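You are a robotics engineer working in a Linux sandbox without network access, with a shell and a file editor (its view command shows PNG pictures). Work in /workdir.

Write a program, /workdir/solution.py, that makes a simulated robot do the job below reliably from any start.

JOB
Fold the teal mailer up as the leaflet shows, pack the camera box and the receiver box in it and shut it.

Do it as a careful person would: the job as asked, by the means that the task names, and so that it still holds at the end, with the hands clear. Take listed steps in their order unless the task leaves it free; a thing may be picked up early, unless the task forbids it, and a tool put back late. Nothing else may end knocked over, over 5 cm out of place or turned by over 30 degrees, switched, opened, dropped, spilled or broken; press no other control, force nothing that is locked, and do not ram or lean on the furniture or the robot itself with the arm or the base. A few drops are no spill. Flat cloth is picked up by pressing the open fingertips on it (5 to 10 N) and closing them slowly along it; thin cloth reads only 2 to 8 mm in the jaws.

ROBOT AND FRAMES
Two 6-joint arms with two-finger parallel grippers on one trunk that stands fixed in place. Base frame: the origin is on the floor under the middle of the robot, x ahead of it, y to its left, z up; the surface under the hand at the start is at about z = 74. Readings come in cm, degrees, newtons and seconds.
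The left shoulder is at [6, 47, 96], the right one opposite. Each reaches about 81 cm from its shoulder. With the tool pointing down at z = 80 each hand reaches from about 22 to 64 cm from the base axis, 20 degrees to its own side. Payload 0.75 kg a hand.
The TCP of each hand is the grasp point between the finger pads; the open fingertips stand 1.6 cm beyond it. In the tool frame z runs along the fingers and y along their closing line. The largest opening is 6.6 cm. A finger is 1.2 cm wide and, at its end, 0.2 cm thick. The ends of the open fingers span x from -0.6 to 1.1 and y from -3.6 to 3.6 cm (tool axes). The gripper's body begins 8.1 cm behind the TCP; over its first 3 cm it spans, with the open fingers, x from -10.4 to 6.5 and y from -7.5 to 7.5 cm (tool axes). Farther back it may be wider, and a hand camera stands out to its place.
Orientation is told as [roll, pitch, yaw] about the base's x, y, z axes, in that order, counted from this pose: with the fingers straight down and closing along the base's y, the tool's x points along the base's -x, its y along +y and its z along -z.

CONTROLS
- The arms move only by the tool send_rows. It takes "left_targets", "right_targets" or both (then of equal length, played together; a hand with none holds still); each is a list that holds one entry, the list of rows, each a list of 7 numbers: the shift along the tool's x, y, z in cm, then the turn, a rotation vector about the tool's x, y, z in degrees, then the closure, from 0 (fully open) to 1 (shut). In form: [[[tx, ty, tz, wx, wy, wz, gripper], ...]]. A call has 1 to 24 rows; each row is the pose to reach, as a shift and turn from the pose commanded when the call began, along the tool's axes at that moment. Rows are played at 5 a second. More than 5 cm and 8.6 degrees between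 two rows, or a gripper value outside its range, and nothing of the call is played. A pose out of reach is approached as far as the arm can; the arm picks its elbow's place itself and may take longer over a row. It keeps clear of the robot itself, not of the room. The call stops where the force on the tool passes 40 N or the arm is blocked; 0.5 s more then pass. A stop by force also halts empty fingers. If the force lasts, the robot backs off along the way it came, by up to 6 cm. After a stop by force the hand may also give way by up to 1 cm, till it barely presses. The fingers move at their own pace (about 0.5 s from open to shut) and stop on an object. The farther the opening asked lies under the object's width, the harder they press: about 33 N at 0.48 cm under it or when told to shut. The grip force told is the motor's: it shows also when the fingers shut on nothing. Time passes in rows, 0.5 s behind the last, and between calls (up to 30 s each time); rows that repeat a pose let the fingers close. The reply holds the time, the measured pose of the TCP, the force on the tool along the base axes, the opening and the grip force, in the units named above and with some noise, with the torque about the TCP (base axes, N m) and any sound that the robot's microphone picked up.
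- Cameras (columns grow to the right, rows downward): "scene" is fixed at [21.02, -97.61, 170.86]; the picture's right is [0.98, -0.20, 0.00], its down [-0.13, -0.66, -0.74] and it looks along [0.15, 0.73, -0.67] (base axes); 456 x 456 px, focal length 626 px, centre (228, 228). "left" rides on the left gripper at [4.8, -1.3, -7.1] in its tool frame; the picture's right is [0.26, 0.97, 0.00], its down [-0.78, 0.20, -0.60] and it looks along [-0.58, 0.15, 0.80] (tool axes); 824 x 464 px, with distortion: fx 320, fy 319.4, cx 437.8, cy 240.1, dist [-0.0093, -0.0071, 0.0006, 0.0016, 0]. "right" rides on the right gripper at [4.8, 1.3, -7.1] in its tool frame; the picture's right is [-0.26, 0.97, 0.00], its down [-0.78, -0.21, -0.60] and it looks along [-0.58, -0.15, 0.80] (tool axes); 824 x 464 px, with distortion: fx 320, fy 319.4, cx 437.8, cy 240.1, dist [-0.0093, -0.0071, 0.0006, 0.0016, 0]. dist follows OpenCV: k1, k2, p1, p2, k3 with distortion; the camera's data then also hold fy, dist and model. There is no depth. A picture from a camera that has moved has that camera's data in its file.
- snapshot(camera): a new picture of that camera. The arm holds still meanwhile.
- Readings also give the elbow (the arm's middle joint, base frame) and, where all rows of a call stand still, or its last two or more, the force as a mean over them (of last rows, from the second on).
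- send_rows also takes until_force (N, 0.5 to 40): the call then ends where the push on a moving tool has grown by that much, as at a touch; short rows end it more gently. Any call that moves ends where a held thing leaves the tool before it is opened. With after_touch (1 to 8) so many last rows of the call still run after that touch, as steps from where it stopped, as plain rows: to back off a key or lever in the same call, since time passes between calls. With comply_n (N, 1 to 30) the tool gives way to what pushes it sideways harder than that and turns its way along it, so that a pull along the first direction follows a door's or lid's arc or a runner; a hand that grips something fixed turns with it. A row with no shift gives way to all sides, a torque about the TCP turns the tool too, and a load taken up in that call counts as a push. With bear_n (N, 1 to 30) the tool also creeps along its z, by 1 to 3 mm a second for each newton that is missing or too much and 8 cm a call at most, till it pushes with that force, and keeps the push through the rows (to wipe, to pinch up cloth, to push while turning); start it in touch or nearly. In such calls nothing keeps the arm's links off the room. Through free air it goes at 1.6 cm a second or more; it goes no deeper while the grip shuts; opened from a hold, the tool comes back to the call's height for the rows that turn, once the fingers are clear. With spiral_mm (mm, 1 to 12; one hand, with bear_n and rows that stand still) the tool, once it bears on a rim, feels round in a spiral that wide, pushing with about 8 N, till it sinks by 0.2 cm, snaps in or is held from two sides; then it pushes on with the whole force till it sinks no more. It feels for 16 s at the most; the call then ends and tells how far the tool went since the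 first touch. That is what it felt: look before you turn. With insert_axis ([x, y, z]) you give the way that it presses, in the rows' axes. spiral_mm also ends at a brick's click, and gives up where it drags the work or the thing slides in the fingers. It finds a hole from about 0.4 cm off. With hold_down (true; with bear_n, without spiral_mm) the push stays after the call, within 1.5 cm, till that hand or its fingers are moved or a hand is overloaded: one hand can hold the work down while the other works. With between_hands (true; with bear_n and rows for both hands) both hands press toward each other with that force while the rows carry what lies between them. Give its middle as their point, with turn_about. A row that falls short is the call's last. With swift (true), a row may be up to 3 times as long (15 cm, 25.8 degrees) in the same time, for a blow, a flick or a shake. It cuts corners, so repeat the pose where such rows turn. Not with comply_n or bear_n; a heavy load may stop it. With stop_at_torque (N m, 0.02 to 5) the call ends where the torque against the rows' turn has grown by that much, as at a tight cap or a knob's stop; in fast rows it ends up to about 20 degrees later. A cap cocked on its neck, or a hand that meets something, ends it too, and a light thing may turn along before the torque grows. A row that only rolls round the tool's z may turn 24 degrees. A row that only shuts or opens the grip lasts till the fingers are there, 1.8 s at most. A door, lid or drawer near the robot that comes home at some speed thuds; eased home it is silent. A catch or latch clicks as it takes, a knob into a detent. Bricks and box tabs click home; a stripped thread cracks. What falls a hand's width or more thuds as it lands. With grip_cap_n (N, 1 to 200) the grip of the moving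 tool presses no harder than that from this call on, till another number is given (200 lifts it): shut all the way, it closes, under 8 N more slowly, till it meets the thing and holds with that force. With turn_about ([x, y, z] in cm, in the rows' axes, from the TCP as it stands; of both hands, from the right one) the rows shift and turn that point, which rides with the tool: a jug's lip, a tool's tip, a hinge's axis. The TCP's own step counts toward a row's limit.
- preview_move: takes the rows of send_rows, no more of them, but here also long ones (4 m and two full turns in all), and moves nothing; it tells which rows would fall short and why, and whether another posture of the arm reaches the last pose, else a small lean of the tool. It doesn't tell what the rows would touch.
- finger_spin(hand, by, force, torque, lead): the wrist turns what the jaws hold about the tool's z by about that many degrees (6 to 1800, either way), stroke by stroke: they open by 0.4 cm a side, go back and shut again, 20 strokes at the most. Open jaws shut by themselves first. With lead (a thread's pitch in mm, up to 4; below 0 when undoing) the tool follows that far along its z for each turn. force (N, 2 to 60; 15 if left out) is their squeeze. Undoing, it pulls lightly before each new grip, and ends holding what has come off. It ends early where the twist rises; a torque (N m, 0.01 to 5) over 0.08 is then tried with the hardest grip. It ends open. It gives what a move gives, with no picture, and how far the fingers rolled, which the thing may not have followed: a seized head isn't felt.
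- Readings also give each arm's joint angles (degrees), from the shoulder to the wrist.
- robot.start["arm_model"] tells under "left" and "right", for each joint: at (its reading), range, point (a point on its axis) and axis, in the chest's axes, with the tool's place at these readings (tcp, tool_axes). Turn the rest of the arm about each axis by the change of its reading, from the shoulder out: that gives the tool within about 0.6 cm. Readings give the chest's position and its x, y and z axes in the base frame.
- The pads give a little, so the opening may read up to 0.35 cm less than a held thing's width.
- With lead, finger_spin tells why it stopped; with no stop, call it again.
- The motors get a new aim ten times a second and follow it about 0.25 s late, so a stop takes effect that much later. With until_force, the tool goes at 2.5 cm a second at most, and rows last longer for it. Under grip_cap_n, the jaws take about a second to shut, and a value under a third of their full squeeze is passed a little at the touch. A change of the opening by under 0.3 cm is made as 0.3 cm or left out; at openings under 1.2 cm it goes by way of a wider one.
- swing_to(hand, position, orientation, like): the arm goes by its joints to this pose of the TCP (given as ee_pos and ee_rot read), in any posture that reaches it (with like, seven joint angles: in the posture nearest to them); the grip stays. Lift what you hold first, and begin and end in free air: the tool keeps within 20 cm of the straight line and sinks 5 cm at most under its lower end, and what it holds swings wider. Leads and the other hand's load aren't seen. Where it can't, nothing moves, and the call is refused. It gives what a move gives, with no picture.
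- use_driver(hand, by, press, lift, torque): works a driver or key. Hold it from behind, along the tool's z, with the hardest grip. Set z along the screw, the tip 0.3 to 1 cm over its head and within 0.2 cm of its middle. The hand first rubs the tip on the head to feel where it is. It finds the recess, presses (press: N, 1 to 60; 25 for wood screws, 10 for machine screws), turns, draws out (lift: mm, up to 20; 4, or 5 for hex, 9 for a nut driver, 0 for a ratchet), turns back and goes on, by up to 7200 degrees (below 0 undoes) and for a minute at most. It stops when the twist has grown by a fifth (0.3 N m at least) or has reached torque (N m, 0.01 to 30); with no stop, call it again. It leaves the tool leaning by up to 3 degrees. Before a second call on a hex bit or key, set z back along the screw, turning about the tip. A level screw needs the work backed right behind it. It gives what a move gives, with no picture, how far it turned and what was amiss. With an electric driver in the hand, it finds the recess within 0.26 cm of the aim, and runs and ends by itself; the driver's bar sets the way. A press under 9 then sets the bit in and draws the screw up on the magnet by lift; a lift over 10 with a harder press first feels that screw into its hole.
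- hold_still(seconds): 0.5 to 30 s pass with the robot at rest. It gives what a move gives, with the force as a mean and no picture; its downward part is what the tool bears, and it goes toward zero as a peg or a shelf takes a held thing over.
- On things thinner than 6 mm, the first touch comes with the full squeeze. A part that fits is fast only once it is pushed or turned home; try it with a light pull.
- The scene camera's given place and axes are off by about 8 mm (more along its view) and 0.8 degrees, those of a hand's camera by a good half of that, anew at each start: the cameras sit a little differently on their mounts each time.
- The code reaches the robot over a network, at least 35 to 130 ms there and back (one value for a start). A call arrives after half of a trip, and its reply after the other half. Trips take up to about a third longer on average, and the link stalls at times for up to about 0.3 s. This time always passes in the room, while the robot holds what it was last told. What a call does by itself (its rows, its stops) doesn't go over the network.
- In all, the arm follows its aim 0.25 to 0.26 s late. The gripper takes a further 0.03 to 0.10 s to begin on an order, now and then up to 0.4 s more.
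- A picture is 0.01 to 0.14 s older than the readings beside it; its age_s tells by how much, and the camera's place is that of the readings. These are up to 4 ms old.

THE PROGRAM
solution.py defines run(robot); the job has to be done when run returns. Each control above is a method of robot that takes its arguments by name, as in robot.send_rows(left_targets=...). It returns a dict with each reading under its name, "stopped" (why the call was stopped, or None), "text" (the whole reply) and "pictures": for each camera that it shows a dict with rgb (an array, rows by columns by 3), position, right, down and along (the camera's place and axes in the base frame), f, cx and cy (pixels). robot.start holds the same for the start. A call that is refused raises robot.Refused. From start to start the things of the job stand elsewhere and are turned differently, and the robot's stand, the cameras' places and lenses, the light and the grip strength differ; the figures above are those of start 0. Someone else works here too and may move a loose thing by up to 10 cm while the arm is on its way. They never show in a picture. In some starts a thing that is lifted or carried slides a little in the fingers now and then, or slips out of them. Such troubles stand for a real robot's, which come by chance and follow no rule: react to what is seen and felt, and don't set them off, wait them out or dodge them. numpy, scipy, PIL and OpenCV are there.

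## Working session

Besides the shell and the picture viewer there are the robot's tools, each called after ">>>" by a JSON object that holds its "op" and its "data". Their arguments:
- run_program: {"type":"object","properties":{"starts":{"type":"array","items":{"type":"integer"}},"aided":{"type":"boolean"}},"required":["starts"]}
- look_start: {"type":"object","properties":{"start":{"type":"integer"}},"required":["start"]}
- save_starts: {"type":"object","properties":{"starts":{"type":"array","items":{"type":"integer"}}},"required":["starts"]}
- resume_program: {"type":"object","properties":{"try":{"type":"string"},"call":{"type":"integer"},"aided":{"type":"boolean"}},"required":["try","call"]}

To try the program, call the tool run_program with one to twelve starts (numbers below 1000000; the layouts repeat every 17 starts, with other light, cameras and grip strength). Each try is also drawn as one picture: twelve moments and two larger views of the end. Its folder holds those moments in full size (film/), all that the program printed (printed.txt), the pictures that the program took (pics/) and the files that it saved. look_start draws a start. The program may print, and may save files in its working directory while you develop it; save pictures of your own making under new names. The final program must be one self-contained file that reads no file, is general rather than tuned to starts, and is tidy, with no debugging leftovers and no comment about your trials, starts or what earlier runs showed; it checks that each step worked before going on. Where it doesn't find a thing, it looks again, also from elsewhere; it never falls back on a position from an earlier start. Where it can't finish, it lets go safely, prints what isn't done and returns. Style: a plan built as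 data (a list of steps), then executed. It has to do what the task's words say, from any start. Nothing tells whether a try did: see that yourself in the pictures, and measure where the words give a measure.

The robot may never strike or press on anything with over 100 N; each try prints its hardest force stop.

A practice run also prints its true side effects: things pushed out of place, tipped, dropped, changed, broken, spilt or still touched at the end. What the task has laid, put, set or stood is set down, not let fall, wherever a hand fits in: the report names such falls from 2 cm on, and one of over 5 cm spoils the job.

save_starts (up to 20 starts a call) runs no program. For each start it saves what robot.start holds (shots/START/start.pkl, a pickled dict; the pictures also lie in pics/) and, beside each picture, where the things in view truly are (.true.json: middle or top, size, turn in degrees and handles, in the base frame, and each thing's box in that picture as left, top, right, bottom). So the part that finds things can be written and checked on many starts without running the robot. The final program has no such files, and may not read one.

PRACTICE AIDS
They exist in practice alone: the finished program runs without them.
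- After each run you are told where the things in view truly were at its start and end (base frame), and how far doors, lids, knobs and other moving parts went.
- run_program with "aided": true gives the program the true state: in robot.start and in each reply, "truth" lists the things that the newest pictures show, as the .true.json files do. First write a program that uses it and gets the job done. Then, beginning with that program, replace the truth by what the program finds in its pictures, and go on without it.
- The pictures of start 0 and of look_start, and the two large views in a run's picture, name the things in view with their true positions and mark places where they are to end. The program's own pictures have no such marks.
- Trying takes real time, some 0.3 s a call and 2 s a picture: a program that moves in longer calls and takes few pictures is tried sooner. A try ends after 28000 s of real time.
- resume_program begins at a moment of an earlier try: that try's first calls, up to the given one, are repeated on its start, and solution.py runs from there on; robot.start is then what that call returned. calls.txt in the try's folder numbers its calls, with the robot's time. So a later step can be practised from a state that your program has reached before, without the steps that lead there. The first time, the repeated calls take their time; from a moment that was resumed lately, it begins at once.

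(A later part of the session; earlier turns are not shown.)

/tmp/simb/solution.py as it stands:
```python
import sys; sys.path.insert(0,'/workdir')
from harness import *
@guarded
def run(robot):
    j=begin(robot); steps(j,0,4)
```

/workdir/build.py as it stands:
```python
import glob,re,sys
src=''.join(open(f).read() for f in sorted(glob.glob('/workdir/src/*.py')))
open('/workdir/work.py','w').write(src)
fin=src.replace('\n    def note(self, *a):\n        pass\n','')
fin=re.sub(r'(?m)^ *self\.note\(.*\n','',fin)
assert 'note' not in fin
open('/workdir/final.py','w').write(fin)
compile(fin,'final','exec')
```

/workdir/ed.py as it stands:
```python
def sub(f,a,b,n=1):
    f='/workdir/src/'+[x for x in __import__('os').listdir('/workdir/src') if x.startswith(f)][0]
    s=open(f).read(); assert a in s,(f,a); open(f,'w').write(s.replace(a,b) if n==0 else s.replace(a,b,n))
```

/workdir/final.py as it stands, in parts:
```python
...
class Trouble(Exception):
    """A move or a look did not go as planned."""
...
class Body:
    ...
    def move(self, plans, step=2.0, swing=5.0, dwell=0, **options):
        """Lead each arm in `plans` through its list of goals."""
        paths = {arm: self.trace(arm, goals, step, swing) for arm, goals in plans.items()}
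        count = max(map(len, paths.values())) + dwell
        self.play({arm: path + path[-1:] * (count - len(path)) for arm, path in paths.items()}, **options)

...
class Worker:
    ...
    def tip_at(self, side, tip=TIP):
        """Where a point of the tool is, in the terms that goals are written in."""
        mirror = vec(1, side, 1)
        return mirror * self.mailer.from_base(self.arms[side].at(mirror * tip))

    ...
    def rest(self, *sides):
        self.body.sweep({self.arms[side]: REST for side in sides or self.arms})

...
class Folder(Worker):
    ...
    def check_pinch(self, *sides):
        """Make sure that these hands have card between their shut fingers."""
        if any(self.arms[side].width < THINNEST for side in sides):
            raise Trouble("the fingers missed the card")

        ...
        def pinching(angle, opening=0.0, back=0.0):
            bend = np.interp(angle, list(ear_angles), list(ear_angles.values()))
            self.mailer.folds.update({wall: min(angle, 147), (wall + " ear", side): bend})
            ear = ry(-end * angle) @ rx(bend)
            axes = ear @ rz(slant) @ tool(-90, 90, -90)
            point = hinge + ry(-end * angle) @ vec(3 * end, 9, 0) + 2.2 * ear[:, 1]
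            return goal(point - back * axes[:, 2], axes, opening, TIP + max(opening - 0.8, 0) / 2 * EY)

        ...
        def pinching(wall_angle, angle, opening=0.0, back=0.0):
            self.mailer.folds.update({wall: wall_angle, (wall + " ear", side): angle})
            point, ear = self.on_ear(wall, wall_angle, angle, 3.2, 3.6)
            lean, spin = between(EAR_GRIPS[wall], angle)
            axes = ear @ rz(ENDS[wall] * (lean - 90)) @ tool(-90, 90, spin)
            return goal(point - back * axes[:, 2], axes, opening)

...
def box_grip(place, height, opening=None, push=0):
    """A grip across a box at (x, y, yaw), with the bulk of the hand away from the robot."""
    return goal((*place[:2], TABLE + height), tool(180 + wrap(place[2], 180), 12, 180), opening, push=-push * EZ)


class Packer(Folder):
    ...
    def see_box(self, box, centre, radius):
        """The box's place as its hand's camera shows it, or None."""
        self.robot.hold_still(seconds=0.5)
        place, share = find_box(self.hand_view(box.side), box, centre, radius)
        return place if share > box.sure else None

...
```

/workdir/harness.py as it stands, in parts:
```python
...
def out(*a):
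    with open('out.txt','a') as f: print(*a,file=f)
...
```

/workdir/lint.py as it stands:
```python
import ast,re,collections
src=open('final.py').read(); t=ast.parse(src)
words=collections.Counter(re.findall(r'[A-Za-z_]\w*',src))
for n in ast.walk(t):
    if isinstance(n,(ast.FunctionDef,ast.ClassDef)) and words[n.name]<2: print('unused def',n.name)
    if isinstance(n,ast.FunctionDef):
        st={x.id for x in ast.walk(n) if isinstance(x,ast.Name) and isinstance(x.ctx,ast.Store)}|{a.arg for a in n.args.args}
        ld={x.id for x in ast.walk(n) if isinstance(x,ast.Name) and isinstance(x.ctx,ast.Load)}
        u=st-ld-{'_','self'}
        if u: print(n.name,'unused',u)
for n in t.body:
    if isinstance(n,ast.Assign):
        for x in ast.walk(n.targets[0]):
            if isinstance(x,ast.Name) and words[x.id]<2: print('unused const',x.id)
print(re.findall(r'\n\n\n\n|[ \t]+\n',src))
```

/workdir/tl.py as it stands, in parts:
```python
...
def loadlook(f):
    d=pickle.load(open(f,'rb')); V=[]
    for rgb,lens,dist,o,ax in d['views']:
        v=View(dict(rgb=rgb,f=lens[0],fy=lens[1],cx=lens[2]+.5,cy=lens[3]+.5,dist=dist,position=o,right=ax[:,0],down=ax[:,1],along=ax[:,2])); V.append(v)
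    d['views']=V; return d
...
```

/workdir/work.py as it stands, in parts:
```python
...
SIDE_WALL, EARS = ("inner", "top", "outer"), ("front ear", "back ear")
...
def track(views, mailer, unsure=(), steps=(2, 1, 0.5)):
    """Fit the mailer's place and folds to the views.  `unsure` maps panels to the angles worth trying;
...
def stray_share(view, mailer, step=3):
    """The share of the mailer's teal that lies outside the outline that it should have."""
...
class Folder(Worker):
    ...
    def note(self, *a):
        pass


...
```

```bash
cd /workdir && cat src/c_vision.py src/b_model.py
```

```text
# ------------------------------------------------------------------------------------ vision

class View:
    """A picture, what its colours say, and where its camera is."""

    def __init__(self, picture, arm=None, gains=1):
        self.lens = (picture["f"], picture.get("fy", picture["f"]), picture["cx"] - 0.5, picture["cy"] - 0.5)
        self.distortion = np.array(picture.get("dist", np.zeros(5)), float)
        self.origin = np.array(picture["position"], float)
        self.axes = np.array([picture["right"], picture["down"], picture["along"]], float).T
        if arm:
            axes = self.axes @ arm.mount[1].T
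            self.joints = arm.invert(self.origin - axes @ arm.mount[0], axes)
            self.origin, self.axes = arm.camera_pose(self.joints)
        self.rgb = cv2.GaussianBlur(np.float32(np.asarray(picture["rgb"]) * gains), (0, 0), 0.7)
        red, green, blue = cv2.split(self.rgb)
        self.light = self.rgb.mean(2)
        self.tint = green - red
        self.yellow = (green - blue).clip(0) / (self.light + 20)
        teal = (self.tint > np.maximum(0.3 * self.light, 14)) & (blue - red > 0.5 * self.tint) & (blue < 1.35 * green)
        plain = (self.tint < 0.15 * self.light) & (self.light > 85)
        self.evidence = teal.astype(np.float32) - plain

    def project(self, points, pose=None):
        """The pixels of these points; `pose` puts the camera elsewhere."""
        origin, axes = pose or (self.origin, self.axes)
        local = (np.asarray(points, float) - origin) @ axes
        depth = np.maximum(local[..., 2], 1e-3)
        x, y = local[..., 0] / depth, local[..., 1] / depth
        k1, k2, p1, p2, k3 = self.distortion
        r = np.minimum(x * x + y * y, 4)
        gain = 1 + k1 * r + k2 * r ** 2 + k3 * r ** 3
        x, y = (x * gain + 2 * p1 * x * y + p2 * (r + 2 * x * x), y * gain + p1 * (r + 2 * y * y) + 2 * p2 * x * y)
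        fx, fy, cx, cy = self.lens
        return np.stack([fx * x + cx, fy * y + cy], -1)

    def rays(self, pixels, pose=None):
        """The directions in the base frame along which these pixels look."""
        fx, fy, cx, cy = self.lens
        matrix = np.array([[fx, 0, cx], [0, fy, cy], [0, 0, 1]])
        flat = cv2.undistortPoints(np.array(pixels, float).reshape(-1, 1, 2), matrix, self.distortion)[:, 0]
        return np.c_[flat, np.ones(len(flat))] @ (pose[1] if pose else self.axes).T

    def moved(self, error):
        """The camera's pose after a shift and a turn in its own axes."""
        return self.origin + self.axes @ error[:3], self.axes @ turn(error[3:])


def sample(image, pixels):
    pixels = np.clip(pixels, -9999, 9999).astype(np.float32)
    return cv2.remap(image, pixels[..., 0], pixels[..., 1], cv2.INTER_LINEAR)


def white_balance(picture):
    """The gains that make the table grey, and fairly light, in this picture's camera."""
    colours = np.asarray(picture["rgb"], float)[::3, ::3].reshape(-1, 3)
    table = colours[colours[:, 0] > 0.65 * np.percentile(colours[:, 0], 90)]
    white = np.median(table[table.sum(1) <= np.percentile(table.sum(1), 70)], 0)
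    return max(white.mean(), 130) / white


def stack_frames(mailer):
    """The panels' turns and shifts as two arrays."""
    frames = mailer.frames()
    return np.array([frames[name][0] for name in PANELS]), np.array([frames[name][1] for name in PANELS])


def place_points(mailer, owners, points):
    """Points of the flat blank, each on its panel, in the base frame."""
    axes, origins = stack_frames(mailer)
    return np.einsum("nij,nj->ni", axes[owners], points) + origins[owners]


def covered(mailer, origin, rays):
    """Which rays from `origin` meet the mailer."""
    turns, origins = stack_frames(mailer)
    starts = np.einsum("pi,pij->pj", origin - origins, turns) - CARD / 2 * EZ
    ways = rays @ turns
    depth = -starts[:, None, 2] / (ways[..., 2] + 1e-9)
    cells = np.clip(10 * (starts[:, None, :2] + depth[..., None] * ways[..., :2]) + 300.5, 0, 600).astype(int)
    return ((PANEL_MAP[cells[..., 0], cells[..., 1]] == np.arange(1, len(turns) + 1)[:, None]) & (depth > 0)).any(0)


# Edge samples of the mailer matched in a picture: their panels, their points in the flat blank,
# the pixels where they were found and the edges' normals there.
Matches = namedtuple("Matches", "owners points pixels normals")


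def match_outline(view, mailer, reach, pose=None):
    """Look for the step from teal to table within `reach` pixels of each edge of the silhouette."""
    origin, axes = pose or (view.origin, view.axes)
    turns, origins = stack_frames(mailer)
    inside_seen = ((origin - origins) * turns[:, :, 2]).sum(1) > CARD / 2
    flat = EDGE_POINT + np.outer(inside_seen[EDGE_OWNER] * CARD, EZ)
    points, outward, along = (place_points(mailer, EDGE_OWNER, flat + 0.05 * step)
                              for step in (0, EDGE_NORMAL, np.cross(EDGE_NORMAL, EZ)))
    pixels = view.project(points, pose)
    normals = (view.project(along, pose) - pixels)[:, ::-1] * vec(-1, 1)
    normals /= np.linalg.norm(normals, axis=1)[:, None] + 1e-9
    normals *= np.sign(((view.project(outward, pose) - pixels) * normals).sum(1))[:, None]
    steps = np.arange(-reach - 5, reach + 5.1, 0.5)
    lines = pixels[:, None] + normals[:, None] * steps[None, :, None]
    tint, evidence = sample(view.tint, lines), sample(view.evidence, lines)
    drop = tint[:, 8:-12] - tint[:, 12:-8]
    score = np.where((evidence[:, 4:-16] > 0.5) & (evidence[:, 20:] < -0.5), drop, 0)
    rows = np.arange(len(points))
    best = np.argmax(score * np.exp(-0.5 * (steps[10:-10] / reach) ** 2), 1).clip(1, drop.shape[1] - 2)
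    a, b, c = drop[rows, best - 1], drop[rows, best], drop[rows, best + 1]
    found = steps[10:-10][best] + 0.5 * np.clip(0.5 * (a - c) / np.minimum(a - 2 * b + c, -1e-3), -1, 1)
    depth = (points - origin) @ axes[:, 2]
    good = (score[rows, best] > 6) & (depth > 2)
    for gap in (0.3, 0.6):
        probes = pixels + normals * (gap * view.lens[0] / np.maximum(depth, 2))[:, None]
        good &= ~covered(mailer, origin, view.rays(np.clip(probes, -200, 1200), pose))
    return Matches(EDGE_OWNER[good], flat[good], (pixels + normals * found[:, None])[good], normals[good])


def misfit(view, matches, points, pose=None):
    """How many pixels each matched edge lies from where `points` would show."""
    return ((view.project(points, pose) - matches.pixels) * matches.normals).sum(1)


def find_blank(view, centre=(36, 0, 0), shift=24, yaw=90, cell=0.5):
    """The best place of the flat blank near `centre`, and the share of its area that confirms it."""
    half = 32
    span = np.arange(-shift - half, shift + half + cell / 2, cell)
    x, y = np.meshgrid(centre[0] + span, centre[1] + span, indexing="ij")
    grid = np.stack([x, y, np.full_like(x, TABLE + CARD)], -1)
    ground = sample(view.evidence, view.project(grid)) * ((grid - view.origin) @ view.axes[:, 2] > 2)
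    size, best = int(2 * half / cell) + 1, (-np.inf, None)
    for angle in centre[2] + np.arange(-yaw, yaw + 1, 2):
        shape = np.zeros((size, size), np.uint8)
        for panel in PANELS.values():
            corners = (np.array(panel.outline) @ rz(angle)[:2, :2].T + half)[:, ::-1] / cell
            cv2.fillPoly(shape, [np.round(corners * 16).astype(np.int32)], 1, shift=4)
        rim = cv2.dilate(shape, np.ones((9, 9), np.uint8)) - shape
        scores = cv2.matchTemplate(ground.astype(np.float32), shape.astype(np.float32) - rim, cv2.TM_CCORR)
        i, j = np.unravel_index(scores.argmax(), scores.shape)
        if scores[i, j] / (shape.sum() + rim.sum()) > best[0]:
            best = (scores[i, j] / (shape.sum() + rim.sum()),
                    vec(centre[0] - shift + i * cell, centre[1] - shift + j * cell, angle))
    return best[1], best[0]


def locate_camera(view, mailer):
    """The correction of the camera's pose that fits the mailer's outline, and the matches, if any."""
    error = np.zeros(6)
    for reach in (24, 12, 6, 3, 3):
        matches = match_outline(view, mailer, reach, view.moved(error))
        points = place_points(mailer, matches.owners, matches.points)
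        if len(points) < 25:
            return np.zeros(6), None
        error = robust_fit(lambda e: misfit(view, matches, points, view.moved(e)),
                           error, np.zeros(6), [2] * 3 + [3] * 3, reach / 3)
    if np.median(np.abs(misfit(view, matches, points, view.moved(error)))) > 0.8:
        return np.zeros(6), None
    return error, matches


def track(views, mailer, unsure=(), steps=(2, 1, 0.5)):
    """Fit the mailer's place and folds to the views.  `unsure` maps panels to the angles worth trying;
    of the others, those that lie flat or are fixed square stay so.

    Returns the fitted mailer and the number of edge samples that confirm it."""
    grids = []
    for view in views:
        pixels = np.stack(np.meshgrid(*(np.arange(4, size, 8) for size in view.tint.shape[::-1])), -1).reshape(-1, 2)
        weights = view.evidence[pixels[:, 1], pixels[:, 0]]
        grids.append((view.origin, view.rays(pixels[weights != 0]), weights[weights != 0]))

    def state(x):
        return Mailer(x[:3], zip(PANELS, x[3:]))

    def overlap(x):
        return sum(weights @ covered(state(x), origin, rays) for origin, rays, weights in grids)

    x, units = np.r_[mailer.place, list(mailer.folds.values())], np.eye(3 + len(PANELS))
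    for step in steps:
        for name in unsure:
            slot = 3 + list(PANELS).index(name)
            changes = np.r_[0, np.subtract(unsure[name], x[slot]) if step == steps[0] else step * vec(-6, -3, 3, 6)]
            x = x + units[slot] * max(changes, key=lambda d: overlap(x + d * units[slot]) - 0.25 * abs(d))
        best, moves = overlap(x), np.r_[units[:3], -units[:3]] * step * np.r_[1, 1, 3, np.zeros(len(PANELS))]
        for _ in range(12):
            gain, move = max(((overlap(x + move) - best, move) for move in moves), key=lambda pair: pair[0])
            if gain <= 2:
                break
            x, best = x + move, best + gain
    mean = x
    free = np.array([True] * 3 + [name in unsure or mailer.folds[name] not in (0, 90) for name in PANELS])
    spread = np.where(free, [1, 1, 3] + [5] * len(PANELS), 0.1)
    for reach in (10, 5, 3):
        found = [(view, match_outline(view, state(x), reach)) for view in views]

        def residuals(x):
            return np.concatenate([misfit(view, matches, place_points(state(x), matches.owners, matches.points))
                                   for view, matches in found])

        x = robust_fit(residuals, x, mean, spread, reach / 3, rounds=2)
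    x = np.where(free, x, mean)
    return state(x), int((np.abs(residuals(x)) < 2).sum())


def stray_share(view, mailer, step=3):
    """The share of the mailer's teal that lies outside the outline that it should have."""
    teal = view.evidence[::step, ::step] > 0
    inside = np.zeros_like(teal)
    inside[teal] = covered(mailer, view.origin, view.rays(step * np.argwhere(teal)[:, ::-1]))
    whole = ndimage.binary_propagation(inside, mask=teal)
    return (whole & ~ndimage.binary_dilation(inside, iterations=2)).sum() / max(whole.sum(), 1)


def fingertip_pixels(views, mount):
    """The two fingertips' corners in pictures of one open hand, whose camera is at `mount`."""
    light = np.percentile([view.rgb.max(2) for view in views], 80, axis=0)
    middle, far = views[0].project([TIP, 100 * EZ], mount)
    dark = ndimage.binary_opening(light < 0.35 * np.median(light[:100]) + 30)
    labels, _ = ndimage.label(dark)
    fingers = np.argwhere(np.isin(labels, labels[-2:][dark[-2:]]))[:, ::-1].astype(float)
    across = (fingers - middle) @ vec(far[1] - middle[1], middle[0] - far[0])
    tips = []
    for half in (fingers[across > 0], fingers[across < 0]):
        distance = np.linalg.norm(half - far, axis=1)
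        tips.append(half[distance < distance.min() + 1].mean(0))
    return np.array(tips)


def calibrate(shots, mailer):
    """Fit the arms' joint offsets, their cameras' mounts and the blank's place to pictures of it.

    `shots` lists (view, matches) for each arm.  Returns the typical misfit in pixels."""
    tips = {arm: fingertip_pixels([view for view, _ in own], arm.mount) for arm, own in shots.items()}

    def residuals(x):
        mailer.place, result = x[:3], []
        for (arm, own), values in zip(shots.items(), x[3:].reshape(2, 18)):
            arm.offsets, arm.shift, arm.tool_shift, arm.camera_error = np.split(values, [6, 9, 12])
            result.append((own[0][0].project(FINGER_CORNERS, arm.true_mount()) - tips[arm]).ravel())
            result += [misfit(view, matches, mailer.to_base(matches.points), arm.camera_pose(view.joints)) / 3
                       for view, matches in own if matches is not None]
        return np.concatenate(result)

    mean = np.r_[mailer.place, np.zeros(36)]
    spread = [3, 3, 5] + 2 * ([1, 1, 1, 2.5, 2.5, 2.5] + [0.3] * 3 + [0.1] * 3 + [0.7] * 3 + [0.5] * 3)
    x = mean
    for scale in (20, 5, 1.5, 0.7):
        x = robust_fit(residuals, x, mean, spread, scale, rounds=2)
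    return 3 * np.median(np.abs(residuals(x)))


# ------------------------------------------------------------------------------ the mailer

CARD = 0.3


def arc(x, y, radius, start, end, count):
    return [(x + radius * cos(a), y + radius * sin(a)) for a in np.linspace(start, end, count)]


def mirrored(half):
    return half + [(x, -y) for x, y in reversed(half)]


# A panel of the flat blank: its parent, a point on its crease, the crease's axis, its outline.
Panel = namedtuple("Panel", "parent pivot axis outline")


def blank_panels():
    panels = {
        "floor": Panel(None, (0, 0), EZ, mirrored([(-5.65, 9.33), (5.65, 9.33)])),
        "front": Panel("floor", (-5.65, 0), EY,
                       mirrored(arc(-11.9, 0, 1, 15, 90, 4) + [(-11.9, 8.97), (-5.65, 8.97)])),
        "back": Panel("floor", (5.65, 0), -EY, mirrored([(5.65, 8.97), (11.95, 8.97)])),
        "lid": Panel("back", (11.95, 0), -EY, mirrored([(11.95, 8.2), (23.0, 8.2)])),
        "tuck": Panel("lid", (23.0, 0), -EY, mirrored([(23.0, 7.7)] + arc(26.55, 5.7, 2, 90, 0, 4))),
    }
    ear = [(5.97, 8.97), (6.03, 13.6), (6.3, 14.15), (10.25, 14.15), (11.55, 11.7), (11.7, 8.97)]
    wing = [(12.1, 8.2), (12.6, 9.75), (13.55, 11.15), (15.05, 12.5), (16.8, 13.55), (20.4, 13.55), (22.15, 8.2)]
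    for side in (LEFT, RIGHT):
        for name, parent, crease, outline in (
                ("front ear", "front", 9.0, [(-x, y) for x, y in ear]),
                ("back ear", "back", 9.0, ear),
                ("wing", "lid", 8.17, wing),
                ("outer", "floor", 9.33, [(-5.8, 9.33), (-5.8, 15.63), (5.8, 15.63), (5.8, 9.33)]),
                ("top", ("outer", side), 15.63, [(-5.33, 15.63), (-5.33, 16.3), (5.33, 16.3), (5.33, 15.63)]),
                ("inner", ("top", side), 16.3, [(-5.33, 16.3), (-5.13, 22.43), (5.13, 22.43), (5.33, 16.3)])):
            panels[name, side] = Panel(parent, (0, side * crease), side * EX, [(x, side * y) for x, y in outline])
    return panels


PANELS = blank_panels()
SIDE_WALL, EARS = ("inner", "top", "outer"), ("front ear", "back ear")


class Mailer:
    """Where the mailer lies (x, y, yaw) and how far each panel is folded."""

    def __init__(self, place, folds=None):
        self.place = np.array(place, float)
        self.folds = {name: 0.0 for name in PANELS} if folds is None else dict(folds)

    @property
    def axes(self):
        return rz(self.place[2])

    def to_base(self, points):
        return np.asarray(points, float) @ self.axes.T + vec(*self.place[:2], TABLE)

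    def from_base(self, points):
        return (np.asarray(points, float) - vec(*self.place[:2], TABLE)) @ self.axes

    def frames(self):
        """For each panel, the turn and shift that take the flat blank's points to the base frame."""
        frames = {None: (self.axes, vec(*self.place[:2], TABLE))}
        for name, panel in PANELS.items():
            axes, origin = frames[panel.parent]
            pivot, index = vec(*panel.pivot, CARD / 2), int(np.abs(panel.axis).argmax())
            folded = axes @ axis_turn(index, panel.axis[index] * self.folds[name])
            frames[name] = folded, origin + (axes - folded) @ pivot
        return frames


def edge_samples(outline, step=0.6, margin=0.3):
    """Points along an outline, and the outward normal at each."""
    corners = np.array(outline, float)
    following = np.roll(corners, -1, 0)
    sense = np.sign((corners[:, 0] * following[:, 1] - corners[:, 1] * following[:, 0]).sum())
    points, normals = [], []
    for a, b in zip(corners, following):
        length = np.linalg.norm(b - a)
        count = int((length - 2 * margin) / step + 1) if length > 2 * margin else 0
        along = (b - a) / length
        for k in range(count):
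            points.append((a + b) / 2 + along * step * (k - (count - 1) / 2))
            normals.append(sense * vec(along[1], -along[0]))
    return np.array(points), np.array(normals)


def all_edges():
    """Samples of all panels' outlines: the panel of each, its point and its normal in the flat blank."""
    samples = [edge_samples(panel.outline) for panel in PANELS.values()]
    owners = np.concatenate([[index] * len(points) for index, (points, _) in enumerate(samples)])
    return (owners, *(np.pad(np.concatenate(part), ((0, 0), (0, 1))) for part in zip(*samples)))


def panel_map():
    """The flat blank as a raster of millimetres that holds each panel's number, from 1 on."""
    raster = np.zeros((601, 601), np.uint8)
    for index, panel in enumerate(PANELS.values()):
        cv2.fillPoly(raster, [np.round(10 * np.array(panel.outline)[:, ::-1] + 300).astype(np.int32)], index + 1)
    return raster


EDGE_OWNER, EDGE_POINT, EDGE_NORMAL = all_edges()
PANEL_MAP = panel_map()
```

```bash
cd /workdir && cat tl.py | head -40; cat > t43.py <<'EOF'
from tl import *
import glob,re,copy
for r in sorted(glob.glob('runs/110_*'))+sorted(glob.glob('runs/111_*'))+sorted(glob.glob('runs/112_*')):
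    try: txt=open(r+'/out.txt').read()
    except Exception: continue
    M={int(a):int(b) for a,b in re.findall(r'MARK s(\d+) call (\d+)',txt)}
    res=[]
    for st,side,fake in ((9,1,()),(10,-1,()),(8,1,EARS),(9,-1,EARS)):
        if st not in M: continue
        try: d=loadlook(r+'/look_%d.pkl'%M[st])
        except Exception as e: continue
        m=d['mailer']
        m.folds.update({(e,side):88 for e in fake})
        m2,n=track(d['views'],m)
        res.append('%s %s'%('FAKE' if fake else 'true',' '.join('%.3f'%stray_share(v,m2) for v in d['views'])))
    print(r[5:],' | '.join(res))
EOF
python3 t43.py
```

```text
from harness import *
def loadlook(f):
    d=pickle.load(open(f,'rb')); V=[]
    for rgb,lens,dist,o,ax in d['views']:
        v=View(dict(rgb=rgb,f=lens[0],fy=lens[1],cx=lens[2]+.5,cy=lens[3]+.5,dist=dist,position=o,right=ax[:,0],down=ax[:,1],along=ax[:,2])); V.append(v)
    d['views']=V; return d
def show(d,m,n,tag=''):
    print(tag,'d',np.round(m.place-vec(*d['m']['centre'][:2],d['m']['yaw']+90),1),'n',n,' '.join('%s=%.0f/%.0f'%(SHORT[k],v,d['A'].get(SHORT[k],-99)) for k,v in m.folds.items() if v))
110_start207 true 0.016 0.000 | true 0.019 0.000 | FAKE 0.033 0.000 | FAKE 0.034 0.019
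110_start213 true 0.016 0.000 | true 0.014 0.000 | FAKE 0.034 0.000 | FAKE 0.017 0.015
110_start215 true 0.000 0.000 | true 0.000 0.000 | FAKE 0.023 0.020 | FAKE 0.002 0.016
110_start225 true 0.000 0.000 | true 0.000 0.004 | FAKE 0.024 0.001 | FAKE 0.004 0.016
110_start234 true 0.000 0.000 | true 0.000 0.000 | FAKE 0.048 0.000 | FAKE 0.004 0.017
110_start235 true 0.020 0.000 | true 0.022 0.000 | FAKE 0.039 0.000 | FAKE 0.024 0.016
110_start236 true 0.004 0.000 | true 0.005 0.000 | FAKE 0.024 0.000 | FAKE 0.011 0.017
110_start237 true 0.010 0.000 | true 0.013 0.000 | FAKE 0.297 0.000 | FAKE 0.016 0.017
110_start245 true 0.014 0.000 | true 0.015 0.000 | FAKE 0.036 0.000 | FAKE 0.017 0.015
110_start248 true 0.000 0.000 | true 0.002 0.000 | FAKE 0.023 0.000 | FAKE 0.005 0.018
110_start257 true 0.015 0.000 | true 0.018 0.000 | FAKE 0.035 0.000 | FAKE 0.022 0.017
110_start28 true 0.000 0.000 | true 0.000 0.000 | FAKE 0.024 0.017 | FAKE 0.001 0.016
111_start31 
112_start31 
```

```bash
cd /workdir && grep -n "THINNEST" src/a_base.py; grep -h "square" runs/1[01]*/out.txt | head -5; echo; grep -h "square" runs/09[5-9]*/out.txt runs/1[01]*/out.txt | grep -o "w [0-9.]*\|w=[0-9.]*\|w[0-9.]\+" | sort | uniq -c; cat src/a_base.py | sed -n 150,307p
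```

```text
101:THINNEST = 0.08                                       # the least opening that reads with card in the jaws
## 4 lay the mailer square
195 square l tip[-2.5  8.8  3.7] e[-0.3 -0.1  0.2] F[-5  6  4] w0.19/30 Lo=1 Ro=0 Rt=0 LFe=92 F=88 M=(37.0,0.2,74.2,0.0,0)
213 square l tip[2.5 8.9 3.6] e[0.2 0.  0. ] F[ 2 -1  2] w0.19/31 Ro=-1 B=85 Rt=0 LBe=92 M=(37.1,0.2,74.2,0.0,0)
238 square r tip[-2.7  8.8  3.7] e[-0.4 -0.1  0.1] F[-6  6  5] w0.19/31 Lo=0 Lt=-1 Ro=1 RFe=93 M=(36.7,0.1,74.2,-1.0,0)
257 square r tip[2.3 8.9 3.6] e[ 0. -0.  0.] F[ 1 -1  2] w0.19/30 RBe=90 Lt=0 B=85

      1 w 
      1 w 24
     12 w0.17
     68 w0.18
     41 w0.19
     31 w0.20
        return point + self.shift + axes @ self.tool_shift, axes

    def true_mount(self):
        return self.mount[0] + self.camera_error[:3], turn(self.camera_error[3:]) @ self.mount[1]

    def camera_pose(self, q):
        (point, axes), (offset, facing) = self.true_pose(q), self.true_mount()
        return point + axes @ offset, axes @ facing

    def solve(self, point, axes):
        """The joint readings that truly put the tool at this pose."""
        return self.invert(point - self.shift - axes @ self.tool_shift, axes) - self.offsets

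    def invert(self, point, axes):
        """The inverse of read_pose, for the posture with the elbow up and the wrist bent down."""
        reach = point - HAND * axes[:, 2] - self.shoulder
        length = np.linalg.norm(reach)
        if length > UPPER_ARM + FOREARM - 0.6:
            raise Trouble("a pose is out of the %s arm's reach" % self.name)
        lift = np.arccos((UPPER_ARM ** 2 + length ** 2 - FOREARM ** 2) / (2 * UPPER_ARM * length))
        bend = np.arccos((UPPER_ARM ** 2 + FOREARM ** 2 - length ** 2) / (2 * UPPER_ARM * FOREARM))
        q1 = np.degrees(np.arccos(reach[2] / length) - lift) - ELBOW_OFFSET
        q2 = 180 - np.degrees(bend) + ELBOW_OFFSET
        wrist = (rz(bearing(reach)) @ ry(q1 + q2 - 90)).T @ axes @ FLANGE.T
        u, v, w = Rotation.from_matrix(wrist).as_euler("XYX", degrees=True)
        return vec(-self.side * bearing(reach), q1, q2, -self.side * u, v, -self.side * w)

    def command_for(self, q, push):
        """The pose to command so that the joints come to q against sag, friction and the push."""
        points, directions, (point, axes) = self.chain(q)
        lever = np.cross(point - 10 * axes[:, 2] - points, -EZ)
        weight = (lever * directions).sum(1)
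        sag = vec(0, 0.025, 0.004, 0, 0, 0) * weight
        friction = vec(0.13, 0.08, 0.33, 0.17, 0.18, 0.05) + vec(0, 0.014, 0, 0, 0, 0) * abs(weight)
        torque = (np.cross(point + TIP[2] * axes[:, 2] - points, push) * directions).sum(1) / 100
        self.slack = np.clip(self.slack + (q - self.aim) / 0.15, -1, 1)
        self.aim, self.push = q, push
        lead = np.degrees(torque / JOINT_STIFFNESS) + friction * self.slack - sag + self.trim
        return self.read_pose(q + lead)

    def at(self, tip=TIP):
        """Where a point of the tool truly is."""
        point, axes = self.true_pose(self.joints)
        return point + self.rounding + axes @ tip

    def aimed(self, tip=TIP):
        """The goal that the hand was last sent to."""
        point, axes = self.true_pose(self.aim)
        return Goal(point + axes @ tip, axes, self.opening, tip, self.push)


class Body:
    """Both arms: turns goals in the base frame into rows and plays them."""

    def __init__(self, robot):
        self.robot, self.reply, self.clicks = robot, None, 0
        self.arms = {side: Arm(side, robot.start) for side in (LEFT, RIGHT)}
        self.take(robot.start)
        self.restart()

    def take(self, reply):
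        self.reply = reply
        self.clicks += str(reply.get("heard")).count("click")
        for arm in self.arms.values():
            arm.joints = np.delete(np.array(reply[arm.name + "_joint angles"], float), 2)
            arm.rounding = reply[arm.name + "_ee_pos"] - arm.read_pose(arm.joints)[0]
            arm.width, arm.grip = reply[arm.name + "_gripper_width"], reply[arm.name + "_finger_force"]

    def restart(self):
        """Go on from where the arms are, as the robot does after a stop."""
        for arm in self.arms.values():
            arm.aim, arm.slack, arm.trim = arm.joints, np.zeros(6), np.zeros(6)
            arm.command = arm.command_for(arm.joints, np.zeros(3))

    def anchor(self, arm):
        """Give the hand an absolute command, so that the commanded pose is known exactly."""
        arm.command = point, axes = arm.command_for(arm.aim, np.zeros(3))
        angles = Rotation.from_matrix(axes @ FINGERS_DOWN).as_euler("xyz", degrees=True)
        try:
            self.take(self.robot.swing_to(hand=arm.name, position=point.tolist(), orientation=angles.tolist(),
                                          like=np.insert(arm.aim, 2, 0).tolist()))
        except self.robot.Refused:
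            self.restart()

    def play(self, paths, **options):
        """Play equally long lists of (joints, opening, push), one for each moving arm."""
        for first in range(0, len(next(iter(paths.values()))), 24):
            targets = {}
            for arm, path in paths.items():
                origin, axes = arm.command
                rows = []
                for q, arm.opening, push in path[first:first + 24]:
                    arm.command = arm.command_for(q, push)
                    rows.append([*(axes.T @ (arm.command[0] - origin)).tolist(),
                                 *turn_vector(axes.T @ arm.command[1]).tolist(),
                                 float(np.clip(1 - arm.opening / OPEN, 0, 1))])
                targets[arm.name + "_targets"] = [rows]
            try:
                self.take(self.robot.send_rows(**targets, **options))
            except self.robot.Refused as refusal:
                self.restart()
                raise Trouble("a move was refused: %s" % refusal)
            short = (key for key, value in self.reply.items() if "out of reach" in key and value)
            reason = self.reply["stopped"] or next(short, None)
            if reason:
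                self.restart()
                raise (LostHold if "left the tool" in reason else Trouble)("a move was cut short: %s" % reason)

    @staticmethod
    def trace(arm, goals, step, swing):
        """Rows that lead the tool through the goals in straight lines."""
        q, opening, push, path = arm.aim, arm.opening, arm.push, []
        for goal in goals:
            point, axes = arm.true_pose(q)
            point = point + axes @ goal.tip
            twist = turn_vector(axes.T @ goal.axes)
            width = opening if goal.opening is None else goal.opening
            count = 1 + int(max(np.linalg.norm(goal.point - point) / step, np.linalg.norm(twist) / swing,
                                np.linalg.norm(goal.push - push) / 4) - 1e-3)
            for k in np.arange(1, count + 1) / count:
                turned = axes @ turn(k * twist)
                q = arm.solve(point + k * (goal.point - point) - turned @ goal.tip, turned)
                path.append((q, opening + k * (width - opening), push + k * (goal.push - push)))
            opening, push = width, goal.push
        return path

    def move(self, plans, step=2.0, swing=5.0, dwell=0, **options):
        """Lead each arm in `plans` through its list of goals."""
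        paths = {arm: self.trace(arm, goals, step, swing) for arm, goals in plans.items()}
        count = max(map(len, paths.values())) + dwell
        self.play({arm: path + path[-1:] * (count - len(path)) for arm, path in paths.items()}, **options)

    def sweep(self, targets, opening=None):
        """Take each arm to its target joints along a straight line in joint space."""
        def rows_needed(arm, q):
            poses = [arm.read_pose(arm.aim + k * (q - arm.aim)) for k in np.linspace(0, 1, 9)]
            return max(max(np.linalg.norm(b[0] - a[0]) / 3.2, np.linalg.norm(turn_vector(a[1].T @ b[1])) / 6.5)
                       for a, b in zip(poses, poses[1:])) * 8

        for arm in targets:
            arm.trim = np.zeros(6)
        count = 1 + int(max(rows_needed(arm, q) for arm, q in targets.items()))
        self.play({arm: [(arm.aim + k / count * (q - arm.aim), arm.opening if opening is None else opening,
                          np.zeros(3)) for k in range(1, count + 1)] for arm, q in targets.items()})

    def settle(self, *arms, within=0.12):
        """Trim away what is left between aim and reading; for hands in free air only."""
        for _ in range(3):
            off = [arm for arm in arms if np.linalg.norm(arm.at() - arm.aimed().point) > within]
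            if not off:
                break
            for arm in off:
                lack = arm.aim - arm.joints
                way = np.where(np.abs(lack) > 0.08, np.sign(lack), arm.slack)
                arm.trim, arm.slack = np.clip(arm.trim + 0.9 * lack * (way == arm.slack), -1, 1), way
            self.play({arm: [(arm.aim, arm.opening, arm.push)] for arm in off})
        for arm in arms:
            arm.trim = np.zeros(6)
```

```bash
cd /workdir && python3 - <<'EOF'
from ed import sub
sub('e', '''        self.note("square", side)
''', '''        self.note("square", side)
        self.check_pinch(side)
        if np.linalg.norm(self.tip_at(side) - pinching(93, 92).point) > 1.5:
            raise Trouble("the %s ear did not come square" % wall)
''')
sub('f', '''            self.body.move({arm: [box_grip(place, 8)]})
        self.rest(box.side)
''', '''            self.body.move({arm: [box_grip(place, 9)]})
            if self.see_box(box, place, 11) is None:
                raise Trouble("the %s is not seen where it was set down" % name)
        self.rest(box.side)
''')
EOF
grep -h "square [lr] tip" runs/09[5-9]*/out.txt runs/1[01]*/out.txt | grep -o "e\[[^]]*\]" | python3 -c "
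import sys,numpy as np
E=np.array([[float(x) for x in l.strip()[2:-1].split()] for l in sys.stdin]); n=np.linalg.norm(E,axis=1); print(len(n), n.max(), np.sort(n)[-5:])"
python3 build.py; python3 lint.py; awk 'length>120' final.py; wc -l final.py; diff old/final_113.py final.py
```

```text
152 0.5477225575051662 [0.48989795 0.48989795 0.50990195 0.53851648 0.54772256]
unused def run
[]
1509 final.py
953c953
<         self.go(side, scooping(13.8, 0.6), scooping(11.9, 0.9), step=0.5)
---
>         self.go(side, scooping(13.7, 0.65), scooping(13.1, 1.5), scooping(12.1, 2.1), step=0.4)
1005a1006,1008
>         self.check_pinch(side)
>         if np.linalg.norm(self.tip_at(side) - pinching(93, 92).point) > 1.5:
>             raise Trouble("the %s ear did not come square" % wall)
1222c1225,1227
<             self.body.move({arm: [box_grip(place, 8)]})
---
>             self.body.move({arm: [box_grip(place, 9)]})
>             if self.see_box(box, place, 11) is None:
>                 raise Trouble("the %s is not seen where it was set down" % name)
```

```bash
cd /workdir && cp final.py solution.py && cp final.py old/final_114.py && rm -rf old/src_114 && cp -r src old/src_114 && python3 -c "import ast;ast.parse(open('solution.py').read())" && grep -n "open(\|import \|truth\|note(" solution.py
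```

```text
6:from collections import namedtuple
7:from contextlib import suppress
9:import cv2
10:import numpy as np
11:from scipy import ndimage
12:from scipy.spatial.transform import Rotation
```

>>> {"op": "run_program", "data": {"starts": [1012,1013,1014,1015,1016,1017,1018,1019,1020,1021,1022,1023], "aided": false}}

```text
start 1012: the program ran to its end; ended at 1109 s after 548 calls; force stops 0; side effects: none; picture: runs/116_start1012/film.png
truly, at the start (base frame, cm): teal mailer middle [38.5, -7.5, 74.1], turned -127.0 degrees; camera box middle [35.0, 29.9, 75.0], turned 111.0 degrees; teal mailer inside top [38.9, -7.7, 74.3], turned -127.0 degrees; receiver box middle [41.2, -36.3, 74.9], turned -154.0 degrees; teal mailer right back ear middle [38.6, -21.9, 74.1], turned to 0.0 degrees (shut 90.0, open 0.0); teal mailer left front ear middle [38.4, 6.9, 74.1], turned to -0.0 degrees (shut 90.0, open 0.0); teal mailer right outer wall middle [31.1, -17.5, 74.1], turned to -0.0 degrees (shut 90.0, open 0.0); teal mailer right wall top middle [29.0, -20.3, 74.1], turned to 0.0 degrees (shut 90.0, open 0.0); teal mailer back wall middle [45.6, -12.7, 74.1], turned to -0.0 degrees (shut 90.0, open 0.0); teal mailer right inner wall middle [26.9, -23.0, 74.1], turned to 0.0 degrees (shut 90.0, open 0.0); teal mailer right lid wing middle [46.3, -26.3, 74.1], turned to 0.0 degrees (shut 90.0, open 0.0); teal mailer front wall middle [31.5, -2.2, 74.1], turned to 0.0 degrees (shut 90.0, open 0.0); teal mailer left outer wall middle [46.0, 2.6, 74.1], turned to -0.0 degrees (shut 90.0, open 0.0); teal mailer right front ear middle [24.7, -11.5, 74.1], turned to -0.0 degrees (shut 90.0, open 0.0); teal mailer left wall top middle [48.1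, 5.4, 74.1], turned to 0.0 degrees (shut 90.0, open 0.0); teal mailer lid middle [52.5, -17.9, 74.1], turned to -0.0 degrees (shut 90.0, open 0.0)
truly, at the end (base frame, cm): teal mailer right wall top middle [40.4, -9.6, 80.4], turned to 92.9 degrees (shut 90.0, open 0.0); teal mailer left wall top middle [40.0, 8.5, 80.4], turned to 93.9 degrees (shut 90.0, open 0.0); teal mailer right lid wing middle [40.5, -8.8, 77.9], turned to 89.0 degrees (shut 90.0, open 0.0); teal mailer right outer wall middle [40.4, -9.9, 77.3], turned to 89.6 degrees (shut 90.0, open 0.0); teal mailer left lid wing middle [40.2, 7.7, 77.9], turned to 88.4 degrees (shut 90.0, open 0.0); teal mailer right inner wall middle [40.3, -9.2, 77.3], turned to 86.4 degrees (shut 90.0, open 0.0); teal mailer left outer wall middle [40.0, 8.8, 77.3], turned to 89.6 degrees (shut 90.0, open 0.0); teal mailer left inner wall middle [40.0, 8.1, 77.3], turned to 86.0 degrees (shut 90.0, open 0.0); teal mailer lid middle [40.2, -0.5, 80.2], turned to 91.5 degrees (shut 90.0, open 0.0); teal mailer front wall middle [34.5, -0.7, 77.3], turned to 89.3 degrees (shut 90.0, open 0.0); teal mailer tuck flap middle [34.8, -0.6, 77.2], turned to 88.1 degrees (shut 90.0, open 0.0); teal mailer back wall middle [45.8, -0.5, 77.3], turned to 90.9 degrees (shut 90.0, open 0.0)
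truly, parts that move: teal mailer right back ear turns from 90 (shut) to 0 (open) degrees: 0 at the start, -10.8 to 140.3 on the way, 89.5 at the end; teal mailer left front ear turns from 90 (shut) to 0 (open) degrees: -0 at the start, -46.9 to 140.5 on the way, 89.5 at the end; teal mailer right outer wall turns from 90 (shut) to 0 (open) degrees: -0 at the start, -11.6 to 90.4 on the way, 89.6 at the end; teal mailer right wall top turns from 90 (shut) to 0 (open) degrees: 0 at the start, -0.6 to 98.5 on the way, 92.9 at the end; teal mailer back wall turns from 90 (shut) to 0 (open) degrees: -0 at the start, -0 to 141.2 on the way, 90.9 at the end; teal mailer right inner wall turns from 90 (shut) to 0 (open) degrees: 0 at the start, 0 to 108.5 on the way, 86.4 at the end; teal mailer right lid wing turns from 90 (shut) to 0 (open) degrees: 0 at the start, 0 to 91.9 on the way, 89 at the end; teal mailer front wall turns from 90 (shut) to 0 (open) degrees: 0 at the start, -0.2 to 150.1 on the way, 89.3 at the end
The mailer is folded, packed and shut.

start 1013: the program ran to its end; ended at 1072 s after 524 calls; force stops 0; side effects: none; picture: runs/116_start1013/film.png
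truly, at the start (base frame, cm): teal mailer middle [41.2, 12.8, 74.1], turned -63.0 degrees; camera box middle [34.0, 41.5, 75.0], turned 169.0 degrees; teal mailer inside top [41.5, 12.9, 74.3], turned -63.0 degrees; receiver box middle [36.0, -25.4, 74.9], turned -67.0 degrees; teal mailer right front ear middle [38.7, -1.4, 74.1], turned to -0.0 degrees (shut 90.0, open 0.0); teal mailer front wall middle [33.4, 8.8, 74.1], turned to 0.0 degrees (shut 90.0, open 0.0); teal mailer left lid wing middle [52.0, 30.1, 74.1], turned to 0.0 degrees (shut 90.0, open 0.0); teal mailer right outer wall middle [46.8, 1.6, 74.1], turned to -0.0 degrees (shut 90.0, open 0.0); teal mailer right wall top middle [48.4, -1.5, 74.1], turned to 0.0 degrees (shut 90.0, open 0.0); teal mailer left back ear middle [43.7, 26.9, 74.1], turned to 0.0 degrees (shut 90.0, open 0.0); teal mailer right inner wall middle [50.0, -4.6, 74.1], turned to 0.0 degrees (shut 90.0, open 0.0); teal mailer left inner wall middle [32.4, 30.1, 74.1], turned to 0.0 degrees (shut 90.0, open 0.0); teal mailer left wall top middle [33.9, 27.0, 74.1], turned to 0.0 degrees (shut 90.0, open 0.0); teal mailer left outer wall middle [35.5, 23.9, 74.1], turned to -0.0 degrees (shut 90.0, open 0.0); teal mailer lid middle [56.7, 20.7, 74.1], turned to -0.0 degrees (shut 90.0, open 0.0); teal mailer right back ear middle [54.1, 6.4, 74.1], turned to 0.0 degrees (shut 90.0, open 0.0)
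truly, at the end (base frame, cm): teal mailer right wall top middle [40.9, -9.5, 80.4], turned to 93.3 degrees (shut 90.0, open 0.0); teal mailer left wall top middle [40.1, 8.6, 80.4], turned to 93.9 degrees (shut 90.0, open 0.0); teal mailer right lid wing middle [41.0, -8.7, 77.9], turned to 89.0 degrees (shut 90.0, open 0.0); teal mailer right outer wall middle [41.0, -9.8, 77.3], turned to 89.6 degrees (shut 90.0, open 0.0); teal mailer right inner wall middle [40.9, -9.1, 77.3], turned to 86.1 degrees (shut 90.0, open 0.0); teal mailer left lid wing middle [40.3, 7.8, 77.9], turned to 88.1 degrees (shut 90.0, open 0.0); teal mailer left outer wall middle [40.1, 8.9, 77.3], turned to 89.6 degrees (shut 90.0, open 0.0); teal mailer left inner wall middle [40.1, 8.2, 77.3], turned to 86.3 degrees (shut 90.0, open 0.0); teal mailer lid middle [40.6, -0.4, 80.2], turned to 91.5 degrees (shut 90.0, open 0.0); teal mailer front wall middle [34.8, -0.7, 77.3], turned to 89.3 degrees (shut 90.0, open 0.0); teal mailer tuck flap middle [35.1, -0.7, 77.2], turned to 88.1 degrees (shut 90.0, open 0.0); teal mailer back wall middle [46.1, -0.2, 77.3], turned to 90.9 degrees (shut 90.0, open 0.0)
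truly, parts that move: teal mailer right front ear turns from 90 (shut) to 0 (open) degrees: -0 at the start, -32.9 to 140.6 on the way, 89.5 at the end; teal mailer front wall turns from 90 (shut) to 0 (open) degrees: 0 at the start, 0 to 149.6 on the way, 89.3 at the end; teal mailer left lid wing turns from 90 (shut) to 0 (open) degrees: 0 at the start, -0.2 to 92.2 on the way, 88.1 at the end; teal mailer right outer wall turns from 90 (shut) to 0 (open) degrees: -0 at the start, -11.4 to 90.4 on the way, 89.6 at the end; teal mailer right wall top turns from 90 (shut) to 0 (open) degrees: 0 at the start, -0.6 to 98.1 on the way, 93.3 at the end; teal mailer left back ear turns from 90 (shut) to 0 (open) degrees: 0 at the start, -75.7 to 139.9 on the way, 89.5 at the end; teal mailer right inner wall turns from 90 (shut) to 0 (open) degrees: 0 at the start, -1.6 to 108 on the way, 86.1 at the end; teal mailer left inner wall turns from 90 (shut) to 0 (open) degrees: 0 at the start, -0.1 to 110.1 on the way, 86.3 at the end
The mailer is folded, packed and shut.

start 1014: the program ran to its end; ended at 1096 s after 545 calls; force stops 0; side effects: none; picture: runs/116_start1014/film.png
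truly, at the start (base frame, cm): teal mailer middle [35.5, 3.8, 74.1], turned -59.0 degrees; camera box middle [33.8, 33.1, 75.0], turned -118.0 degrees; teal mailer inside top [35.9, 4.0, 74.3], turned -59.0 degrees; receiver box middle [32.0, -27.2, 74.9], turned -146.0 degrees; teal mailer right front ear middle [34.0, -10.6, 74.1], turned to -0.0 degrees (shut 90.0, open 0.0); teal mailer right inner wall middle [45.5, -12.9, 74.1], turned to 0.0 degrees (shut 90.0, open 0.0); teal mailer right wall top middle [43.8, -9.9, 74.1], turned to 0.0 degrees (shut 90.0, open 0.0); teal mailer right outer wall middle [42.0, -7.0, 74.1], turned to -0.0 degrees (shut 90.0, open 0.0); teal mailer left outer wall middle [29.1, 14.5, 74.1], turned to -0.0 degrees (shut 90.0, open 0.0); teal mailer left back ear middle [37.1, 18.1, 74.1], turned to 0.0 degrees (shut 90.0, open 0.0); teal mailer left wall top middle [27.3, 17.5, 74.1], turned to 0.0 degrees (shut 90.0, open 0.0); teal mailer left inner wall middle [25.6, 20.4, 74.1], turned to 0.0 degrees (shut 90.0, open 0.0); teal mailer left front ear middle [22.2, 9.2, 74.1], turned to -0.0 degrees (shut 90.0, open 0.0); teal mailer right back ear middle [48.9, -1.6, 74.1], turned to 0.0 degrees (shut 90.0, open 0.0); teal mailer back wall middle [43.1, 8.3, 74.1], turned to -0.0 degrees (shut 90.0, open 0.0); teal mailer front wall middle [28.0, -0.7, 74.1], turned to 0.0 degrees (shut 90.0, open 0.0)
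truly, at the end (base frame, cm): teal mailer left wall top middle [41.0, 8.5, 80.4], turned to 93.7 degrees (shut 90.0, open 0.0); teal mailer right wall top middle [41.6, -9.5, 80.4], turned to 92.5 degrees (shut 90.0, open 0.0); teal mailer left lid wing middle [41.1, 7.8, 77.9], turned to 88.1 degrees (shut 90.0, open 0.0); teal mailer left outer wall middle [40.9, 8.9, 77.3], turned to 89.6 degrees (shut 90.0, open 0.0); teal mailer right lid wing middle [41.7, -8.7, 77.9], turned to 89.0 degrees (shut 90.0, open 0.0); teal mailer right outer wall middle [41.6, -9.8, 77.3], turned to 89.6 degrees (shut 90.0, open 0.0); teal mailer left inner wall middle [41.0, 8.2, 77.3], turned to 86.6 degrees (shut 90.0, open 0.0); teal mailer right inner wall middle [41.6, -9.1, 77.3], turned to 86.9 degrees (shut 90.0, open 0.0); teal mailer lid middle [41.3, -0.5, 80.2], turned to 91.2 degrees (shut 90.0, open 0.0); teal mailer front wall middle [35.6, -0.7, 77.3], turned to 89.2 degrees (shut 90.0, open 0.0); teal mailer tuck flap middle [35.9, -0.7, 77.2], turned to 88.3 degrees (shut 90.0, open 0.0); teal mailer back wall middle [46.9, -0.3, 77.3], turned to 91.1 degrees (shut 90.0, open 0.0)
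truly, parts that move: teal mailer right front ear turns from 90 (shut) to 0 (open) degrees: -0 at the start, -28.9 to 144.1 on the way, 89.5 at the end; teal mailer right inner wall turns from 90 (shut) to 0 (open) degrees: 0 at the start, 0 to 107.1 on the way, 86.9 at the end; teal mailer right wall top turns from 90 (shut) to 0 (open) degrees: 0 at the start, -1.3 to 98.4 on the way, 92.5 at the end; teal mailer right outer wall turns from 90 (shut) to 0 (open) degrees: -0 at the start, -10.1 to 90.4 on the way, 89.6 at the end; teal mailer left outer wall turns from 90 (shut) to 0 (open) degrees: -0 at the start, -0.9 to 91.3 on the way, 89.6 at the end; teal mailer left back ear turns from 90 (shut) to 0 (open) degrees: 0 at the start, -76.8 to 143.5 on the way, 89.5 at the end; teal mailer left wall top turns from 90 (shut) to 0 (open) degrees: 0 at the start, -0.6 to 94.2 on the way, 93.7 at the end; teal mailer left inner wall turns from 90 (shut) to 0 (open) degrees: 0 at the start, -1.6 to 109.9 on the way, 86.6 at the end
The mailer is folded, packed and shut.

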